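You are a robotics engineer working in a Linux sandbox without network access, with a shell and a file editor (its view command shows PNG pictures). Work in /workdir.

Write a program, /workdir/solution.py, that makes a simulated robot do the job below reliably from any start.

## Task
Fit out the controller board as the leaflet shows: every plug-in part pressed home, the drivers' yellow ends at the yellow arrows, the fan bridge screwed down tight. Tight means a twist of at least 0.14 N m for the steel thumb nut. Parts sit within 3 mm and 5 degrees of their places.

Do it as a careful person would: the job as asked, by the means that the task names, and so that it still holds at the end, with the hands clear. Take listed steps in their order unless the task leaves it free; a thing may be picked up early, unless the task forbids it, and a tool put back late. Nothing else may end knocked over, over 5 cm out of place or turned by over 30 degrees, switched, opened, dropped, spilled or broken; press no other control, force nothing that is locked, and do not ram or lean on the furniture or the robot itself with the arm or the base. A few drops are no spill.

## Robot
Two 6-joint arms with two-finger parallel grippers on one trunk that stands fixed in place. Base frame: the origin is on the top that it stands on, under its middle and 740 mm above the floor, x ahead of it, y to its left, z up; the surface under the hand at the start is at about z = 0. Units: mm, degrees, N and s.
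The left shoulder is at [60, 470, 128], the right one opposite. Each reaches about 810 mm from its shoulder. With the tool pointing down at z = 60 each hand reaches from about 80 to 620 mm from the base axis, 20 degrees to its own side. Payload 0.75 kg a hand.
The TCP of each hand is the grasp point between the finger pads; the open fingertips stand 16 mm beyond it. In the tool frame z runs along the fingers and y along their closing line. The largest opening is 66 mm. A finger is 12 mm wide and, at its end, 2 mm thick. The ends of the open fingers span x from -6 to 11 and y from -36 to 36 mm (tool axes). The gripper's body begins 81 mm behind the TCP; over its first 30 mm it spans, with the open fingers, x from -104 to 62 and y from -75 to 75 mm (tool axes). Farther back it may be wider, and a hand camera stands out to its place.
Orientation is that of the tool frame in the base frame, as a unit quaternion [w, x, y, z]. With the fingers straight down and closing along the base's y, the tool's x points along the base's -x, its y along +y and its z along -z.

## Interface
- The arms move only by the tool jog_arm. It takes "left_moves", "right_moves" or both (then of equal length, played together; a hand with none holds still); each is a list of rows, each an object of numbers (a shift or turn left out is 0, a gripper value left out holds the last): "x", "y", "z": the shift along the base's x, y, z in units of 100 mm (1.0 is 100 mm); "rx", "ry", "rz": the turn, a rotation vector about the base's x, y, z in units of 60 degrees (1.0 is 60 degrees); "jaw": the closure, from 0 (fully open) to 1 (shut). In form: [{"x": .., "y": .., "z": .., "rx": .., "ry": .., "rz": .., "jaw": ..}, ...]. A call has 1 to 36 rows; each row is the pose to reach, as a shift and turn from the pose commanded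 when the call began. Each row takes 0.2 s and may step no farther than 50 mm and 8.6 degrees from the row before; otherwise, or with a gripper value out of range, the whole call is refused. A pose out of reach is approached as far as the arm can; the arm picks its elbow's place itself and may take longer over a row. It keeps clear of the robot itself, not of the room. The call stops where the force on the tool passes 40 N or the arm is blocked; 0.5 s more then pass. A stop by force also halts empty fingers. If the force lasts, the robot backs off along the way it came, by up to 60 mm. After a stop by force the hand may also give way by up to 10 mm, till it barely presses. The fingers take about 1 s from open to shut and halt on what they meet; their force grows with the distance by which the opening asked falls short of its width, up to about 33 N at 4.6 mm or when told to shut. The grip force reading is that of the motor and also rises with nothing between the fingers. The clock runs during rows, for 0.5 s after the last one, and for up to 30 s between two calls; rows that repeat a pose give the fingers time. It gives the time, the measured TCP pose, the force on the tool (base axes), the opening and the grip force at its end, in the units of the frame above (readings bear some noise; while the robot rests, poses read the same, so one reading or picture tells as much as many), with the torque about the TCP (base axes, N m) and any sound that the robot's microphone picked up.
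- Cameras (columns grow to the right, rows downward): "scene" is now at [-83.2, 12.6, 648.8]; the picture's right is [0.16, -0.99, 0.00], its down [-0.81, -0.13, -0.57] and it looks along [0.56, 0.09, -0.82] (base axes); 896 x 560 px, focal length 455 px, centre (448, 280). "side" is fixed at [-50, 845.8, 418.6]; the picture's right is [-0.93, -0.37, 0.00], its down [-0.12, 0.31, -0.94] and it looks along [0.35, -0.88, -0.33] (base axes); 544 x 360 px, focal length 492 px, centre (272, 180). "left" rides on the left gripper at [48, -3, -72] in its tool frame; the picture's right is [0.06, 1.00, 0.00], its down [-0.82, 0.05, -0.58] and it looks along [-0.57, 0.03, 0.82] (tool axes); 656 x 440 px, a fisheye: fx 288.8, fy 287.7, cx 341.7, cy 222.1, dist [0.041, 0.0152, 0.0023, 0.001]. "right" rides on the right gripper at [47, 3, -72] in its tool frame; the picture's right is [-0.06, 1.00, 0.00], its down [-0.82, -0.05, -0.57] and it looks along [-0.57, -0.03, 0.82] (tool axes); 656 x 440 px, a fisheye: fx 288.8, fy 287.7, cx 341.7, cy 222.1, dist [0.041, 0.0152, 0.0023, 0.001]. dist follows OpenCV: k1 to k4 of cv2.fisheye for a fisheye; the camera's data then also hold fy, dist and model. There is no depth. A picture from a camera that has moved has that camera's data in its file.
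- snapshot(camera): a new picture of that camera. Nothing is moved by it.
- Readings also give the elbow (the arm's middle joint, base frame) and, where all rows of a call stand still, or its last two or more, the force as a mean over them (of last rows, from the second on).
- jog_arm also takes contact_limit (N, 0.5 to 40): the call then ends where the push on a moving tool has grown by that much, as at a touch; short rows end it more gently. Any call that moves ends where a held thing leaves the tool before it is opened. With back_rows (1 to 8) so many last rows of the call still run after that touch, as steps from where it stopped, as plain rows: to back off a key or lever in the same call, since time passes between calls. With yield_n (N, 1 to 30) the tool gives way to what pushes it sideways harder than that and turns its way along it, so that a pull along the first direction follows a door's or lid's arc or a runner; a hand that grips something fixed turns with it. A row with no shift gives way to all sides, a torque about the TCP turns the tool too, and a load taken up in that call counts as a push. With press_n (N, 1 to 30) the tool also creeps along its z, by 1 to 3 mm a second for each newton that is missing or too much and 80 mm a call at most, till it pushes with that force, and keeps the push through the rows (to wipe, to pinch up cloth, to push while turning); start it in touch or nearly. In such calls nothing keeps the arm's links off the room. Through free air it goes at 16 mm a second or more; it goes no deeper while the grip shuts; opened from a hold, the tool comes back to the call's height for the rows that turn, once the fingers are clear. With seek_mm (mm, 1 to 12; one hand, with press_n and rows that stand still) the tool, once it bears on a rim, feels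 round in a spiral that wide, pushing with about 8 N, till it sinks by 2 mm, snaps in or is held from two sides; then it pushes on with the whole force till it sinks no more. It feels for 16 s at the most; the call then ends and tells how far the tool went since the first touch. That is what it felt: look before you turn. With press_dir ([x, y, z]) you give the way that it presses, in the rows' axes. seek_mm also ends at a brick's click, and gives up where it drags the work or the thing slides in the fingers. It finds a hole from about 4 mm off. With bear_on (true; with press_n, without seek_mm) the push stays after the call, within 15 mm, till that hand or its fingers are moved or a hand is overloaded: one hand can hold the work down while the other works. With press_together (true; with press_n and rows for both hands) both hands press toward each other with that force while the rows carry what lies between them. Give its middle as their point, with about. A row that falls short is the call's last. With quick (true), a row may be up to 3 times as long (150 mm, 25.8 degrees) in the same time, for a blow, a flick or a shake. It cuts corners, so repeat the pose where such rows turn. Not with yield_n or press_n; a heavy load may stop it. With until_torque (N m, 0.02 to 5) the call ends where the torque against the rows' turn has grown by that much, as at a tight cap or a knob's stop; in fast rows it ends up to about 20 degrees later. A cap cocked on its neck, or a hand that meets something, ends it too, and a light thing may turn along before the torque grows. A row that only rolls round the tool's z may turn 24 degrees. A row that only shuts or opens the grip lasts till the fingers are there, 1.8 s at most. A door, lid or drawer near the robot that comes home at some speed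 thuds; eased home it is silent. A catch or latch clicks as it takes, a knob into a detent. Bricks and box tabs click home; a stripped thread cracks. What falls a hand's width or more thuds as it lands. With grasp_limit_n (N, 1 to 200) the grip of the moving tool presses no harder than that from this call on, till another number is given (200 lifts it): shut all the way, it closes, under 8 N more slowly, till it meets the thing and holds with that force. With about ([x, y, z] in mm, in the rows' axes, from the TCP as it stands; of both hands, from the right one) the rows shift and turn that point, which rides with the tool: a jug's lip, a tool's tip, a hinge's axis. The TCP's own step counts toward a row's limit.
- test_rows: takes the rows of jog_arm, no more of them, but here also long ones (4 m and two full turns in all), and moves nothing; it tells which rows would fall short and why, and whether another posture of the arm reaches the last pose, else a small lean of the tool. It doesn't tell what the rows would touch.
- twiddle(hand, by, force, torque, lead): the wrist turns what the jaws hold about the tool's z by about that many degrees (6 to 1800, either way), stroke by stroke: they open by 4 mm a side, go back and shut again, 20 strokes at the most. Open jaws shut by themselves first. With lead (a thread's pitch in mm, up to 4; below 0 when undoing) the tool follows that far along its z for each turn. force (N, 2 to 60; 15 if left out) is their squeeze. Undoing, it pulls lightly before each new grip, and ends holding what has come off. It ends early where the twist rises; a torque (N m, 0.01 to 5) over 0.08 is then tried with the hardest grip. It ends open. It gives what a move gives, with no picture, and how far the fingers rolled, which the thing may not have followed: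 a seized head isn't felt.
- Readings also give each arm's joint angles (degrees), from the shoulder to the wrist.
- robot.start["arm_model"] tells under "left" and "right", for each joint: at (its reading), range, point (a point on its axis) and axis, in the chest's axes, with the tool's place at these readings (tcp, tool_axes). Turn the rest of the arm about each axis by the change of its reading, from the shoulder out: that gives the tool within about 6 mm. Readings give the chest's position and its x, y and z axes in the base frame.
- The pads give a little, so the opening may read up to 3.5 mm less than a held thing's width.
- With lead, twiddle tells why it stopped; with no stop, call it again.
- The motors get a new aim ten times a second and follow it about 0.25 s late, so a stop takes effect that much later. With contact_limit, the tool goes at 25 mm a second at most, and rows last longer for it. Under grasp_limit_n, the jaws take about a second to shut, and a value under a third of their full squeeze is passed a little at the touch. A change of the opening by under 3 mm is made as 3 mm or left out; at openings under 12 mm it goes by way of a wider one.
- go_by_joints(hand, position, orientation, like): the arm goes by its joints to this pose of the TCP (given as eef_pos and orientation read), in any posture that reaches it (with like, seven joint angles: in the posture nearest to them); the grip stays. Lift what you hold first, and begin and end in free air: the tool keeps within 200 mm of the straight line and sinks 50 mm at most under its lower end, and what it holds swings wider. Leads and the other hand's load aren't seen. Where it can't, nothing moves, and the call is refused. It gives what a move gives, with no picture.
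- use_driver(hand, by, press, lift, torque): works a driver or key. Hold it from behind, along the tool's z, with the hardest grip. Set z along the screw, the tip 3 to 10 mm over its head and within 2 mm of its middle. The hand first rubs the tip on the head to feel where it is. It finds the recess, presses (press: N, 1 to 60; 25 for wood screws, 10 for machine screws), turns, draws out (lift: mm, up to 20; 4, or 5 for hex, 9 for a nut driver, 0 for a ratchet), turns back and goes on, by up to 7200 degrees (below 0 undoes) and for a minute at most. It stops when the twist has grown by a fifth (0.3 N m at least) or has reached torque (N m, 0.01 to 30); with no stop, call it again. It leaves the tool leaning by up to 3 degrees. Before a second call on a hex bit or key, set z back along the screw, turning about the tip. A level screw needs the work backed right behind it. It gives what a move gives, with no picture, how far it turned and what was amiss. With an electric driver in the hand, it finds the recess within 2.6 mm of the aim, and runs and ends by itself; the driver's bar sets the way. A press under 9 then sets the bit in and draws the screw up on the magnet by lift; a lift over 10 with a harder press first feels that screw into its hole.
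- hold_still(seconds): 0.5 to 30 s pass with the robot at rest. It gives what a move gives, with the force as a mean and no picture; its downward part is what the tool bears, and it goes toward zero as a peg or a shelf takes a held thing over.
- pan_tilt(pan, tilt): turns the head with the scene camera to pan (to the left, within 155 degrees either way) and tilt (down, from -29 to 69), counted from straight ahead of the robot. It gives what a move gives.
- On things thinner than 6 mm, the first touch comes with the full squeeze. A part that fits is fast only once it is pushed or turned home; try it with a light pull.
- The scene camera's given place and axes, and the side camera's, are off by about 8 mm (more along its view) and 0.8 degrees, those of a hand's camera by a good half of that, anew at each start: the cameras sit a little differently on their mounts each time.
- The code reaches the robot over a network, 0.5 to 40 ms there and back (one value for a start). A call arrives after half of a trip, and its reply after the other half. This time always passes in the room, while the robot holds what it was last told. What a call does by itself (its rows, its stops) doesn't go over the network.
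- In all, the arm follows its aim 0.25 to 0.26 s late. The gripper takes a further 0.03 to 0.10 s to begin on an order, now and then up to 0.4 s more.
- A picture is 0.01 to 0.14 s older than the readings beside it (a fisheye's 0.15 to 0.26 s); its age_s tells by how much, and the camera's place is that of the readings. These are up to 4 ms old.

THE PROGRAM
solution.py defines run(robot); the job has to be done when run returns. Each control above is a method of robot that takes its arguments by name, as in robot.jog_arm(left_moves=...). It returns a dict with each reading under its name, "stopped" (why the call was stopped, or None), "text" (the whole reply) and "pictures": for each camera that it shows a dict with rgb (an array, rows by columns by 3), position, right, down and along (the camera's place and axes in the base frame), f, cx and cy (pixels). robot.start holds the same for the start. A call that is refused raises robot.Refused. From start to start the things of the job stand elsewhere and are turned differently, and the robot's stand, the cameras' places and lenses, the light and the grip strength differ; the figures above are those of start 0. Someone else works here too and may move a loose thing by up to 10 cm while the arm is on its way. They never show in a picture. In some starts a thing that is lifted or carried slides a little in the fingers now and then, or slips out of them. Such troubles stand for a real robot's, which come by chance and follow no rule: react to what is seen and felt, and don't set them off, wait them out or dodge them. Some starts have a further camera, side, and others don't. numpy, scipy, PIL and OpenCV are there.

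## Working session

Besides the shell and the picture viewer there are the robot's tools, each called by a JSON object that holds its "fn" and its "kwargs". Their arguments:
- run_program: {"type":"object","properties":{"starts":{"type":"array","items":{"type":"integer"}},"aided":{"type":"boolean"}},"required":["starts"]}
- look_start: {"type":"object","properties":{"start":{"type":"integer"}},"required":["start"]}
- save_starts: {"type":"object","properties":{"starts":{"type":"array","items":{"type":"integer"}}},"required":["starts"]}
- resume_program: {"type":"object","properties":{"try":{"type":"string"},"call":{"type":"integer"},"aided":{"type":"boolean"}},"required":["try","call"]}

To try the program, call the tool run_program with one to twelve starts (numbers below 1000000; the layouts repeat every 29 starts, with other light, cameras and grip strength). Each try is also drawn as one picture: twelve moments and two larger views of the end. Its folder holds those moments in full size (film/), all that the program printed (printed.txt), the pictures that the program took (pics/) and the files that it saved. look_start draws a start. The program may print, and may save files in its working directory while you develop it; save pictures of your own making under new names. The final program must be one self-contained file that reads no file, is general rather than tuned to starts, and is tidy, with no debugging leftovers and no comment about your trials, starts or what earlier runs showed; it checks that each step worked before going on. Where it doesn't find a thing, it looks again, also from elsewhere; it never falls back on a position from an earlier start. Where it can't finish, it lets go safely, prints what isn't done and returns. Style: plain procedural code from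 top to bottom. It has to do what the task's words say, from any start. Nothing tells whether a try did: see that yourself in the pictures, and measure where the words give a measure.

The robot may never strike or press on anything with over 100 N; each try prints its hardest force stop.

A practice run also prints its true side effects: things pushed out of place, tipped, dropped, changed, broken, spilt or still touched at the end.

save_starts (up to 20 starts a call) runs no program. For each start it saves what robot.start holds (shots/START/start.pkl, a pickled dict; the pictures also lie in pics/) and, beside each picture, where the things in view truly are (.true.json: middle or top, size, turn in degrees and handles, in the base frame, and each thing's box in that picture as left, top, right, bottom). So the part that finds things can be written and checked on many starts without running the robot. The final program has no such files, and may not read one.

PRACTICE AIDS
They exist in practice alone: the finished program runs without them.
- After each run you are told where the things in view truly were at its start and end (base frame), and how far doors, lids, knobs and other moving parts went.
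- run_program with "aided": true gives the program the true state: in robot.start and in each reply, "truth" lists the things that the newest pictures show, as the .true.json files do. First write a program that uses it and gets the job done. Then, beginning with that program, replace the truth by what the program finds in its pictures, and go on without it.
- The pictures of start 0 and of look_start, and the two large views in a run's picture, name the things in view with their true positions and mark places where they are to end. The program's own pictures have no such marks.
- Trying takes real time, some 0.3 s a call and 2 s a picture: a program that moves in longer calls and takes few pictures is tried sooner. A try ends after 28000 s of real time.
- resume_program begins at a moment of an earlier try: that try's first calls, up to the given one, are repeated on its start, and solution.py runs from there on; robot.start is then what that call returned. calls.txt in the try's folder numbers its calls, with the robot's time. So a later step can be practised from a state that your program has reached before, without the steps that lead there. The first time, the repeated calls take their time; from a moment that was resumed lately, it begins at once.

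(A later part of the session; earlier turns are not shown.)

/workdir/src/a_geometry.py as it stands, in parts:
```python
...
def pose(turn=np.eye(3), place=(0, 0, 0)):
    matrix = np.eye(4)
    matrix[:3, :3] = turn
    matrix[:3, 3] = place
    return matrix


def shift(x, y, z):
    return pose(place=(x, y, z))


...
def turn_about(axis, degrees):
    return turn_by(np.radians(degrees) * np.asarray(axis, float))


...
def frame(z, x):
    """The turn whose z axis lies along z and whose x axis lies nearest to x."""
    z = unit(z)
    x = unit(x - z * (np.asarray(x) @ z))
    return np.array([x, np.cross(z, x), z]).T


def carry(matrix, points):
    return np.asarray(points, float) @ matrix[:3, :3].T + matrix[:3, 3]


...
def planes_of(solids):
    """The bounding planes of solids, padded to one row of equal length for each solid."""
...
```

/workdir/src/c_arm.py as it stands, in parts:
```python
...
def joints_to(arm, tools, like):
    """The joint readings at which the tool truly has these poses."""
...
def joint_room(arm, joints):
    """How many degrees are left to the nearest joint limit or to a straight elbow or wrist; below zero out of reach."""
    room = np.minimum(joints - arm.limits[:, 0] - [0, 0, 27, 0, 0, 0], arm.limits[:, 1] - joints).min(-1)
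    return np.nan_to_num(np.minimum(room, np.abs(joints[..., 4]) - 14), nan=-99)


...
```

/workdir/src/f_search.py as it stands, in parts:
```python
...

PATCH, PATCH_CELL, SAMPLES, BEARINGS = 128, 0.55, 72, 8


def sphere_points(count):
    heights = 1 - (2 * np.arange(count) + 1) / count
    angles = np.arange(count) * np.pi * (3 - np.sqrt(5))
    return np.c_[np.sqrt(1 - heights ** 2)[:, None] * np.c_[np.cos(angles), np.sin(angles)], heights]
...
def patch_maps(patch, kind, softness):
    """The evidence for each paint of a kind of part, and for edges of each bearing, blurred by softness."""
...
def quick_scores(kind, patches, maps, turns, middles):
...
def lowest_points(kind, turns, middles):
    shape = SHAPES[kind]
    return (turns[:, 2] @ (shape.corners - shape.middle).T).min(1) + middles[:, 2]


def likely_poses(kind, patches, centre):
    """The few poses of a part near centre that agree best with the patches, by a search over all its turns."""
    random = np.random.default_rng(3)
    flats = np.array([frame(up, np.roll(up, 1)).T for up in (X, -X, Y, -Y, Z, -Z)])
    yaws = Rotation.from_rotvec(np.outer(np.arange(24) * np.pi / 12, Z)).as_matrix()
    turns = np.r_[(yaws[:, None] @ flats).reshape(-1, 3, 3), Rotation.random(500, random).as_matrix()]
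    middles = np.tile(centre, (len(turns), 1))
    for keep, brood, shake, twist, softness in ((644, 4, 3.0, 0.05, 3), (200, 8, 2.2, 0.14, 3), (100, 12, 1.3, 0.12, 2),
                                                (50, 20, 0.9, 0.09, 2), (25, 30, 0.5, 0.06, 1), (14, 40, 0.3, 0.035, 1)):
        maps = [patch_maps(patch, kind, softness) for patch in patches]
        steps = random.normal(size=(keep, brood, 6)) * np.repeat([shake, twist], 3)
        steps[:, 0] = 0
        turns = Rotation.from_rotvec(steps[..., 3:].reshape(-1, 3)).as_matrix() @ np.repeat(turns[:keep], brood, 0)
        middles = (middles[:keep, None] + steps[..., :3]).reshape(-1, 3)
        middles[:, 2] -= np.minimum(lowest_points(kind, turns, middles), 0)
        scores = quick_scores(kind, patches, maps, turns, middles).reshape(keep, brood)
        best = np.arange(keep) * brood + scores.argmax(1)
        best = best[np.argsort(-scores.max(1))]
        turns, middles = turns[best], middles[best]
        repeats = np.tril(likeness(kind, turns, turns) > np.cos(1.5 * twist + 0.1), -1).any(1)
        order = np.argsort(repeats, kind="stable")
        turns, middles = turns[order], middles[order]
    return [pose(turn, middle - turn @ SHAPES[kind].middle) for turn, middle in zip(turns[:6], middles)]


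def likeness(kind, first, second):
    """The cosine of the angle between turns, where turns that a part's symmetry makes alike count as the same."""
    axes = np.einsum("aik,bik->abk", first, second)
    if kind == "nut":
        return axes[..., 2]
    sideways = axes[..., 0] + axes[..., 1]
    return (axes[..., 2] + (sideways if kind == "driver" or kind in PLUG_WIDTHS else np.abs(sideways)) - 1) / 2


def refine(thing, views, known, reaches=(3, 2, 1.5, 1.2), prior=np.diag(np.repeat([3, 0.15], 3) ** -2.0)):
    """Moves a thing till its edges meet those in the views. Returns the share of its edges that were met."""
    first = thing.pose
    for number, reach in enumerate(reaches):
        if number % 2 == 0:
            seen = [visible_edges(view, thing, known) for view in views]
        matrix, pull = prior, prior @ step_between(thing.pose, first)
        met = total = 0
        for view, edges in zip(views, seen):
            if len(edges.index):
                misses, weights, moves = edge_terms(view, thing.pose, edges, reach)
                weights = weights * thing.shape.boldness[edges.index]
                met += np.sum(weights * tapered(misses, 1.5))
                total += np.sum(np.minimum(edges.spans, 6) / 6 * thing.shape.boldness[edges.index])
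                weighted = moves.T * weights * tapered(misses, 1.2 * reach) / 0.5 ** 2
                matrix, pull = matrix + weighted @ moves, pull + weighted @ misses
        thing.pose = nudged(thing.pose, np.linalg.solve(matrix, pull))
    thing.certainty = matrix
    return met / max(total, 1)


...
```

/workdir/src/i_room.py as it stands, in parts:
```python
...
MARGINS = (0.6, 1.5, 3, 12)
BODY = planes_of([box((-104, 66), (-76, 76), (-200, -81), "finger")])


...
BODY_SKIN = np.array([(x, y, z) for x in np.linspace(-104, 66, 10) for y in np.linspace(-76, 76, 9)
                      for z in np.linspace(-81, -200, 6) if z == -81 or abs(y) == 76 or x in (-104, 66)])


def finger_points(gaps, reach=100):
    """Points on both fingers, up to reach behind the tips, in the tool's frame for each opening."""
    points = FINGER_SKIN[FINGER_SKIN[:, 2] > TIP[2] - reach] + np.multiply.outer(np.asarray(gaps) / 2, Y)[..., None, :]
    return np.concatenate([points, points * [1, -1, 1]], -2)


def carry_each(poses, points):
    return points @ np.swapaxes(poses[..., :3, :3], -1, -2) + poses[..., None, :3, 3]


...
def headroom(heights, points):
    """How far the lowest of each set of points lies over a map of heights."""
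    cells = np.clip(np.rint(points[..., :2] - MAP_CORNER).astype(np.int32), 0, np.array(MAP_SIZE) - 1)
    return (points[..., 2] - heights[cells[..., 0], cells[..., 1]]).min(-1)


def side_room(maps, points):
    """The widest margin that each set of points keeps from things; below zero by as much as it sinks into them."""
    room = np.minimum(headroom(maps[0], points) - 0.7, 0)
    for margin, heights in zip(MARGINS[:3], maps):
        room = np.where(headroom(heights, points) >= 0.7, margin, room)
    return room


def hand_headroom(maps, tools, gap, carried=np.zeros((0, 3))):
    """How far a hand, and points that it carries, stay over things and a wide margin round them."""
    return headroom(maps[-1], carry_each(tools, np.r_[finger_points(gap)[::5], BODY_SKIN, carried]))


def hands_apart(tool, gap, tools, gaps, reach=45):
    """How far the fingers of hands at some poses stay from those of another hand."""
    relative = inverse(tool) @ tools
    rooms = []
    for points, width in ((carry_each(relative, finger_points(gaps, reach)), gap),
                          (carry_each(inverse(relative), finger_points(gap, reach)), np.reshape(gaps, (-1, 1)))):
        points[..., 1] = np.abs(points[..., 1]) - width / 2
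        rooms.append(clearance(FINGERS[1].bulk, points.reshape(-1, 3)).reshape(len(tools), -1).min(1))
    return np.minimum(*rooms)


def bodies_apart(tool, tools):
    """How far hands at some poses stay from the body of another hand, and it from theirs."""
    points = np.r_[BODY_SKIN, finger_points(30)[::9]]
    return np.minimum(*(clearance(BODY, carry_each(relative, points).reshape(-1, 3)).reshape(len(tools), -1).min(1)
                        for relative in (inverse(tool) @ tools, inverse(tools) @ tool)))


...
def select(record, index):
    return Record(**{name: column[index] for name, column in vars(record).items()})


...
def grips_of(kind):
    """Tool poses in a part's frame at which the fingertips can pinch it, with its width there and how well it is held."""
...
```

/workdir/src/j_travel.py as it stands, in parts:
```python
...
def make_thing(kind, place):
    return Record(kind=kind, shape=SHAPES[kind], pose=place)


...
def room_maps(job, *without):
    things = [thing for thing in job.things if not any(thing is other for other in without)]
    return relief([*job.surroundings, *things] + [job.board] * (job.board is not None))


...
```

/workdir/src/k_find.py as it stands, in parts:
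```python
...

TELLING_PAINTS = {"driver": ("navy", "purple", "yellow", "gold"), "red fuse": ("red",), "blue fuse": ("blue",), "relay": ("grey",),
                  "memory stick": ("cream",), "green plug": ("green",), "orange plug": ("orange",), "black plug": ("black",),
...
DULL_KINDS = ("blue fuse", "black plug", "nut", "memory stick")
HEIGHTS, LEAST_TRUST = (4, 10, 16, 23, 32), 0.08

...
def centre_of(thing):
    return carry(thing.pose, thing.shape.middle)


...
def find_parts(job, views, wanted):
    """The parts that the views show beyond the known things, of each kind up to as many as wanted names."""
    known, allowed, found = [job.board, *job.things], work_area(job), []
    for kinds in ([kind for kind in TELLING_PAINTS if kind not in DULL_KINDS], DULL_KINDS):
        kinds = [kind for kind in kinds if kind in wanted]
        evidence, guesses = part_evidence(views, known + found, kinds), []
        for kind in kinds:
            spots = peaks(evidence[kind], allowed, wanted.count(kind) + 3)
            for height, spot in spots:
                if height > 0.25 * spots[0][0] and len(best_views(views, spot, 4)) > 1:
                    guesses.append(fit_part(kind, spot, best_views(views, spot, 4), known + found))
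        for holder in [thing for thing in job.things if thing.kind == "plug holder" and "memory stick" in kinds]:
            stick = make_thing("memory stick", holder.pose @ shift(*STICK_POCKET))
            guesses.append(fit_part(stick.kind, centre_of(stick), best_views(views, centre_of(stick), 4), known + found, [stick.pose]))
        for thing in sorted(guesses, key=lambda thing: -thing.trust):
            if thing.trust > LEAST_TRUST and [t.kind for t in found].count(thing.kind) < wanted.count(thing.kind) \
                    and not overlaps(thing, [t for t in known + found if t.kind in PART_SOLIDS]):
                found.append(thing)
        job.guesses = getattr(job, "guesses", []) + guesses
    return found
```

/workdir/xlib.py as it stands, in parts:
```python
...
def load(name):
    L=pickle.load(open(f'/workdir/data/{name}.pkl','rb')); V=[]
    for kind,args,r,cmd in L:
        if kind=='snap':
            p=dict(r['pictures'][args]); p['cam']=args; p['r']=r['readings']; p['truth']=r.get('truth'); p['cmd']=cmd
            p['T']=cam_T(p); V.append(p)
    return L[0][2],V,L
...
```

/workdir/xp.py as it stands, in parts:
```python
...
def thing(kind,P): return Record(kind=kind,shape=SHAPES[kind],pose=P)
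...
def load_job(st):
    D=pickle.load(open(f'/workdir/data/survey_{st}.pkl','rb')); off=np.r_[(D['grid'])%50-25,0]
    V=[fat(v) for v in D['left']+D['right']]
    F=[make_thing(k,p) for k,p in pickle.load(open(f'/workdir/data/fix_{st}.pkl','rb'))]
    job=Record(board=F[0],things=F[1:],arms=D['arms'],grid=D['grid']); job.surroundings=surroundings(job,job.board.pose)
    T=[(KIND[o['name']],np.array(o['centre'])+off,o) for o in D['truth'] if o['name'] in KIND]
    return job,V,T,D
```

```bash
cd /workdir && python - <<'EOF'
s=open('src/k_find.py').read()
s=s.replace("(4, 10, 16, 23, 32), 0.08","(4, 10, 16, 23, 32), 0.025").replace('''        job.guesses = getattr(job, "guesses", []) + guesses
''','''        job.guesses = getattr(job, "guesses", []) + guesses  # dev
''')
open('src/k_find.py','w').write(s)
s=open('src/f_search.py').read()
a=s.index('def likely_poses'); b=s.index('def likeness')
s=s[:a]+'''def evolve(kind, patches, turns, middles, stages, freedom=np.eye(6)):
    """Shakes poses ever more finely, as far as freedom lets them move, and keeps those that agree best with the patches."""
    random = np.random.default_rng(3)
    for keep, brood, shake, twist, softness in stages:
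        maps = [patch_maps(patch, kind, softness) for patch in patches]
        steps = random.normal(size=(keep, brood, 6)) * np.repeat([shake, twist], 3) @ freedom
        steps[:, 0] = 0
        turns = Rotation.from_rotvec(steps[..., 3:].reshape(-1, 3)).as_matrix() @ np.repeat(turns[:keep], brood, 0)
        middles = (middles[:keep, None] + steps[..., :3]).reshape(-1, 3)
        middles[:, 2] -= np.minimum(lowest_points(kind, turns, middles), 0)
        scores = quick_scores(kind, patches, maps, turns, middles).reshape(keep, brood)
        best = np.arange(keep) * brood + scores.argmax(1)
        best = best[np.argsort(-scores.max(1))]
        turns, middles = turns[best], middles[best]
        repeats = np.tril(likeness(kind, turns, turns) > np.cos(1.5 * twist + 0.1), -1).any(1)
        order = np.argsort(repeats, kind="stable")
        turns, middles = turns[order], middles[order]
    return [pose(turn, middle - turn @ SHAPES[kind].middle) for turn, middle in zip(turns[:6], middles)]


def likely_poses(kind, patches, centre):
    """The few poses of a part near centre that agree best with the patches, by a search over all its turns."""
    yaws = Rotation.from_rotvec(np.outer(np.arange(24) * np.pi / 12, Z)).as_matrix()
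    turns = np.r_[(yaws[:, None] @ FLAT_TURNS).reshape(-1, 3, 3), Rotation.random(500, np.random.default_rng(4)).as_matrix()]
    return evolve(kind, patches, turns, np.tile(centre, (len(turns), 1)), STAGES)


def nearby_poses(kind, patches, guess, freedom=np.eye(6)):
    """The few poses near a guess that agree best with the patches."""
    turns, middles = np.tile(guess[:3, :3], (50, 1, 1)), np.tile(carry(guess, SHAPES[kind].middle), (50, 1))
    return evolve(kind, patches, turns, middles, [(50, 8, 2.5, 0.15, 2), *STAGES[3:]], freedom)[:3]


'''+s[b:]
s=s.replace('''PATCH, PATCH_CELL, SAMPLES, BEARINGS = 128, 0.55, 72, 8
''','''PATCH, PATCH_CELL, SAMPLES, BEARINGS = 128, 0.55, 72, 8
FLAT_TURNS = np.array([frame(up, np.roll(up, 1)).T for up in (X, -X, Y, -Y, Z, -Z)])
# For each round of the search: poses kept, offspring of each, their shake (mm), their twist (radians) and the maps' softness.
STAGES = [(644, 4, 3.0, 0.05, 3), (200, 8, 2.2, 0.14, 3), (100, 12, 1.3, 0.12, 2),
          (50, 20, 0.9, 0.09, 2), (25, 30, 0.5, 0.06, 1), (14, 40, 0.3, 0.035, 1)]
''')
s=s.replace('''prior=np.diag(np.repeat([3, 0.15], 3) ** -2.0)):
    """Moves a thing till its edges meet those in the views. Returns the share of its edges that were met."""
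    first = thing.pose
''','''prior=np.diag(np.repeat([3, 0.15], 3) ** -2.0), anchor=None):
    """Moves a thing till its edges meet those in the views. Returns the share of its edges that were met."""
    first = thing.pose if anchor is None else anchor
''')
s=s.replace("    thing.certainty = matrix\n","    thing.certainty = matrix\n")
open('src/f_search.py','w').write(s)

s=open('src/i_room.py').read()
s=s.replace('''BODY = planes_of([box((-104, 66), (-76, 76), (-200, -81), "finger")])
''','''BODY = planes_of([box((-104, 66), (-76, 76), (-200, -81), "finger"), box((-50, 50), (-50, 50), (-300, -200), "finger")])
''')
s=s.replace('''for z in np.linspace(-81, -200, 6) if z == -81 or abs(y) == 76 or x in (-104, 66)])
''','''for z in np.linspace(-81, -200, 6) if z == -81 or abs(y) == 76 or x in (-104, 66)]
                     + [(x, y, z) for x in (-45, 45) for y in (-45, 45) for z in (-230, -260, -295)])
''')
s=s.replace('''    """How far the fingers of hands at some poses stay from those of another hand."""''','''    """How far the fingers of hands at some poses stay from those of another hand, up to reach behind their tips."""''')
a=s.index('''    if kind == "nut":
        turns = np.array''')
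s=s[:a]+'''    if kind == "nut":
        turns = np.array([pose(turn_about(Z, angle)) for angle in (0, 30, 60)])
        grips = Record(tools=(turns[:, None] @ grips.tools).reshape(-1, 4, 4), widths=np.tile(grips.widths, 3), holds=np.tile(grips.holds, 3))
    return grips


def turning_grips():
    """Grips with a nut's axis on the tool's axis, so that the wrist can turn it."""
    heights = np.tile([5.0, 6.5, 8.0], 24)
    tools = [pose(turn_about(Z, 15 * (k // 3)) @ frame(-Z, X), (0, 0, height + TIP[2])) for k, height in enumerate(heights)]
    return Record(tools=np.array(tools), widths=np.full(72, 19.6), holds=1.3 - heights / 14)
'''
open('src/i_room.py','w').write(s)
EOF
cat > src/l_plan.py <<'EOF'


# ---------------------------------------------------------------- planning how a part gets to its place

HALF_TURN = pose(turn_about(Z, 180))
STANDOFF = 50


def opening_for(widths, spare):
    return np.maximum(widths + spare, 12.5)


def slants(tools):
    return np.degrees(np.arccos(np.clip(-tools[..., 2, 2], -1, 1)))


def reach_room(arm, tools):
    """The least room of the joints at these poses, a little back from them and a little over them."""
    stations = np.array([tools, tools @ shift(0, 0, -STANDOFF), shift(0, 0, 30) @ tools])
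    return joint_room(arm, joints_to(arm, stations, UPRIGHT_WRIST)).min(0)


def usable_grips(arm, maps, places, grips, steepest):
    """The grips that a hand can take or leave among the things, with how far it may open there and what each is worth."""
    tools = places @ grips.tools
    grips = Record(**{**vars(grips), "at": tools, "room": reach_room(arm, tools)})
    grips = select(grips, (slants(tools) < steepest) & (grips.room > 2))
    grips = select(grips, headroom(maps[2], carry_each(grips.at, BODY_SKIN)) > 4)
    rooms = []
    for spare in (0, 3.4, 6, 9):
        points = finger_points(opening_for(grips.widths, spare) if spare else grips.widths)
        rooms.append(np.minimum(side_room(maps, carry_each(grips.at, points)),
                                side_room(maps, carry_each(grips.at @ shift(0, 0, -9), points[:, ::3]))))
    rooms = np.minimum.accumulate(rooms)[1:]
    margins = np.minimum(rooms, np.array([[1.4], [2.7], [4.2]])) + np.array([[0], [0.01], [0.02]])
    grips.margins = margins.max(0)
    grips.openings = opening_for(grips.widths, np.array([3.4, 6, 9])[margins.argmax(0)])
    grips.worths = grips.holds + 0.3 * np.sqrt(np.abs(grips.margins) / 3) * np.where(grips.margins > 0, 1, -2) \
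        - 0.003 * slants(grips.at) - 0.3 * np.maximum(0, 1 - grips.room / 12)
    return select(grips, np.argsort(-grips.worths)[:np.sum(grips.margins > -1)])


def fitting_grips(job, maps, kind, goal):
    """The grips with which the left hand can bring a part home, each with the pose that the part then has."""
    grips = turning_grips() if kind == "nut" else grips_of(kind)
    grips = select(grips, (slants(grips.tools) < 31) & (grips.holds > 0.55))
    goals = [goal, goal @ HALF_TURN] if kind in ("red fuse", "blue fuse", "relay", "bridge") else [goal]
    if kind == "nut":
        goals = [goal @ pose(turn_about(Z, angle)) for angle in (0, 120, 240)]
    grips = Record(**{name: np.concatenate([column] * len(goals)) for name, column in vars(grips).items()},
                   goals=np.repeat(goals, len(grips.tools), 0))
    grips = usable_grips(job.arms["left"], maps, grips.goals, grips, 32)
    tips = carry_each(grips.tools, TIP[None])[:, 0]
    across = np.abs(grips.tools[:, 1 if kind in ("driver", "bridge") else 0, 1]) < 0.5
    grips.worths += - 0.012 * slants(grips.tools) - 0.1 * np.maximum(0, 3 - tips[:, 2])
    if kind == "nut":
        grips.worths += 0.003 * np.minimum(grips.room, 60)
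    else:
        grips.worths -= 0.2 * across + 0.03 * norm(tips[:, :2] - (kind == "driver") * np.array([2, 0]), axis=1)
    return select(grips, np.argsort(-grips.worths)[:np.sum(grips.margins > 0)])


def direct_plan(job, maps, thing, finals):
    """The best grip with which the left hand takes a part as it lies and brings it home, or None."""
    finals = Record(**vars(finals), index=np.arange(len(finals.worths)))
    picks = usable_grips(job.arms["left"], maps, thing.pose, finals, 55)
    if len(picks.worths):
        totals = picks.worths + finals.worths[picks.index]
        best = totals.argmax()
        return Record(worth=totals[best], pick=select(picks, best), final=select(finals, picks.index[best]), meetings=None)


@functools.cache
def meeting_poses():
    turns = Rotation.random(2500, np.random.default_rng(5)).as_matrix()
    places = [(x, y, z) for x, y in ((190, 10), (250, -10)) for z in (65, 100, 140)]
    return np.array([pose(turn, place) for place in places for turn in turns])


def meeting_places(job, maps, giver, taker):
    """The best poses of a part at which the right hand, with one grip, can pass it to the left one, with another."""
    places, costs = meeting_poses(), meeting_poses()[:, 2, 3] * 0.002
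    for arm, grip in ((job.arms["right"], giver), (job.arms["left"], taker)):
        tools = places @ grip
        keep = (tools[:, 2, 2] < 0.3) & (tools[:, 1, 2] * np.sign(arm.shoulder[1]) < 0.3)
        places, costs, tools = places[keep], costs[keep], tools[keep]
        room = reach_room(arm, tools)
        costs = costs + 0.03 * np.maximum(0, 22 - room) + 0.3 * (tools @ arm.mount)[:, 2, 2]
        places, costs = places[room > 6], costs[room > 6]
    places = places[np.argsort(costs)[:60]]
    clear = np.min([hand_headroom(maps, places @ grip @ shift(0, 0, back), 30) for grip in (giver, taker) for back in (0, -STANDOFF)], 0)
    return places[clear > 15][:4]


def handover_plan(job, maps, thing, finals):
    """The best grips for the right hand to take a part and for the left one to take it over, or None."""
    picks = usable_grips(job.arms["right"], maps, thing.pose, grips_of(thing.kind), 50)
    finals = select(finals, np.sort(np.unique(finals.tools.round(1), axis=0, return_index=True)[1])[:160])
    openings, pairs = opening_for(finals.widths, 6), []
    for index in range(min(len(picks.worths), 500)):
        pick, leading = select(picks, index), max((pair[0] for pair in pairs), default=-9)
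        hopeful = np.nonzero((finals.tools[:, :3, 2] @ pick.tools[:3, 2] < 0.3) & (pick.worths + finals.worths > leading - 0.03))[0]
        if len(hopeful):
            takers = select(finals, hopeful)
            apart = np.minimum(hands_apart(pick.tools, pick.widths, takers.tools, takers.widths),
                               hands_apart(pick.tools, pick.widths, takers.tools, openings[hopeful]))
            totals = pick.worths + takers.worths - 0.2 * np.maximum(0, 3.5 - apart) - 9 * (apart < 1)
            for best in np.argsort(-totals)[:2]:
                if totals[best] > -5 and bodies_apart(pick.tools, takers.tools[best:best + 1])[0] > 20:
                    pairs.append((totals[best], pick, select(takers, best), apart[best]))
    for worth, pick, final, apart in sorted(pairs, key=lambda pair: -pair[0])[:12]:
        meetings = meeting_places(job, maps, pick.tools, final.tools)
        if len(meetings):
            return Record(worth=worth - 0.35, pick=pick, final=final, meetings=meetings, apart=apart)
EOF
cat >> xp.py <<'EOF'
def goal_of(job,kind,i=0):
    if kind=='driver': return job.board.pose@shift(*DRIVER_SOCKETS[i],SOCKET_TOP)
    if kind=='nut': return job.board.pose@shift(*POSTS[i],POST_TOP+6)
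    if kind=='bridge': return job.board.pose@shift(36,0,POST_TOP)
    return job.board.pose@shift(*SOCKETS[kind],SOCKET_TOP)
EOF
cat > t25.py <<'EOF'
from xp import *
O={**pickle.load(open('data/paintsa.pkl','rb'))[1],**pickle.load(open('data/paintsb.pkl','rb'))[1]}
for st in map(int,sys.argv[1:]):
    job,V,T,D=load_job(st); P=[make_thing(k,p) for k,p,ok in O[st] if ok]; job.things+=P
    for t in P+[t for t in job.things if t.kind=='bridge']:
        t0=time.process_time(); maps=room_maps(job,t); F=fitting_grips(job,maps,t.kind,goal_of(job,t.kind,1)); t1=time.process_time()
        d=direct_plan(job,maps,t,F); h=handover_plan(job,maps,t,F) if t.kind!='bridge' else None; t2=time.process_time()
        m=usable_grips(job.arms['left'],maps,t.pose,grips_of(t.kind),50)
        g=lambda p:'w%.2f hold%.2f mar%.1f sl%.0f'%(p.worths,p.holds,p.margins,slants(p.at))
        print(st,t.kind[:7],centre_of(t).round(),'tilt%.0f'%np.degrees(np.arccos(t.pose[2,2])),'F',len(F.worths),'| D',d and '%.2f %s'%(d.worth,g(d.pick)),'| H',h and '%.2f %s f%.2f/%.0f ap%.1f z%.0f'%(h.worth,g(h.pick),h.final.holds,slants(h.final.tools),h.apart,h.meetings[0][2,3]),'| M',len(m.worths) and g(select(m,0)),'%.1f %.1fs'%(t1-t0,t2-t1), 'yaw %.0f'%np.degrees(np.arctan2(t.pose[1,0],t.pose[0,0])) if t.pose[2,2]>0.9 else '')
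EOF
timeout 500 python t25.py 0 11
```

```text
0 driver [288. 338.  13.] tilt95 F 519 | D None | H None | M w1.12 hold0.83 mar3.0 sl5 2.9 0.0s 
0 driver [265. 272.   8.] tilt91 F 519 | D None | H None | M w0.86 hold0.66 mar1.5 sl2 0.7 0.0s 
0 driver [370. 391.  12.] tilt98 F 519 | D None | H None | M 0 0.7 0.0s 
0 driver [359. 257.  12.] tilt178 F 519 | D None | H None | M w1.06 hold0.77 mar3.0 sl2 0.7 0.0s 
0 red fus [ 80. 145.   3.] tilt91 F 842 | D None | H None | M w1.11 hold0.81 mar3.0 sl1 1.6 0.0s 
0 blue fu [224. -36.   3.] tilt89 F 848 | D None | H 1.70 w1.01 hold0.71 mar3.0 sl1 f1.00/0 ap2.2 z65 | M w1.07 hold0.77 mar3.0 sl1 1.6 0.7s 
0 relay [186. 167.  12.] tilt82 F 1280 | D None | H None | M w1.25 hold1.00 mar3.0 sl16 2.0 0.0s 
0 memory  [340. -68.  26.] tilt3 F 636 | D 2.34 w1.26 hold1.00 mar3.0 sl13 | H None | M w1.26 hold1.00 mar3.0 sl13 1.2 0.9s yaw 16
0 green p [182. 101.   6.] tilt90 F 541 | D None | H None | M w1.30 hold1.00 mar3.0 sl0 1.2 5.9s 
0 orange  [74. 31.  6.] tilt88 F 540 | D None | H None | M w1.20 hold1.00 mar3.0 sl32 1.2 0.0s 
0 black p [373.  16.  11.] tilt88 F 521 | D None | H None | M w0.79 hold0.59 mar1.4 sl2 1.1 0.8s 
0 nut [199. 344.  12.] tilt1 F 207 | D 2.62 w1.24 hold0.94 mar3.0 sl1 | H None | M w1.02 hold0.72 mar3.0 sl1 0.3 0.6s yaw -152
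0 nut [373. 315.   7.] tilt9 F 207 | D 2.60 w1.22 hold0.94 mar3.0 sl9 | H None | M w1.00 hold0.72 mar3.0 sl9 0.3 0.2s yaw 148
0 bridge [419. 143.  22.] tilt0 F 1136 | D 2.60 w1.30 hold1.00 mar3.0 sl0 | H None | M w1.30 hold1.00 mar3.0 sl0 1.6 0.8s yaw 1
11 driver [ 81. 275.  12.] tilt179 F 519 | D None | H None | M w1.07 hold0.77 mar3.0 sl1 0.7 0.0s 
11 driver [223. 301.  14.] tilt96 F 519 | D None | H None | M w1.24 hold0.95 mar3.0 sl6 0.7 0.0s 
11 driver [335. 371.  18.] tilt2 F 519 | D 2.58 w1.29 hold1.00 mar3.0 sl2 | H None | M w1.29 hold1.00 mar3.0 sl2 0.7 0.4s yaw -1
11 driver [335. 319.  18.] tilt2 F 519 | D 2.58 w1.30 hold1.00 mar3.0 sl2 | H None | M w1.30 hold1.00 mar3.0 sl2 0.7 0.4s yaw 1
11 red fus [229.  37.   3.] tilt89 F 842 | D None | H 1.86 w1.05 hold0.75 mar3.0 sl1 f1.00/0 ap2.8 z65 | M w1.11 hold0.81 mar3.0 sl1 1.0 0.5s 
11 blue fu [182.  86.   3.] tilt90 F 848 | D None | H 1.71 w1.01 hold0.71 mar3.0 sl0 f1.00/0 ap2.2 z65 | M w1.11 hold0.81 mar3.0 sl0 1.0 0.8s 
11 relay [ 87. 178.   8.] tilt90 F 1280 | D None | H None | M w1.30 hold1.00 mar3.0 sl1 1.4 0.5s 
11 green p [313.  43.   6.] tilt91 F 539 | D None | H 2.18 w1.27 hold0.99 mar3.0 sl2 f1.00/0 ap3.3 z65 | M w1.30 hold1.00 mar3.0 sl2 0.6 0.6s 
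11 orange  [233. -77.  18.] tilt3 F 540 | D 2.59 w1.29 hold1.00 mar3.0 sl3 | H None | M w1.29 hold1.00 mar3.0 sl3 0.7 0.9s yaw 173
11 black p [380.  62.   5.] tilt90 F 521 | D None | H 1.53 w0.98 hold0.72 mar3.0 sl15 f0.71/0 ap2.9 z65 | M w1.30 hold1.00 mar3.0 sl2 0.6 4.8s 
11 nut [357. 126.   6.] tilt1 F 207 | D 2.62 w1.24 hold0.94 mar3.0 sl1 | H None | M w0.97 hold0.75 mar3.0 sl29 0.2 0.4s yaw -10
11 nut [ 96. 300.   6.] tilt1 F 207 | D 2.62 w1.24 hold0.94 mar3.0 sl1 | H None | M w1.02 hold0.72 mar3.0 sl1 0.2 0.1s yaw -90
11 bridge [419. 188.  22.] tilt0 F 1136 | D 2.60 w1.30 hold1.00 mar3.0 sl0 | H None | M w1.30 hold1.00 mar3.0 sl0 1.0 0.7s yaw -2
```

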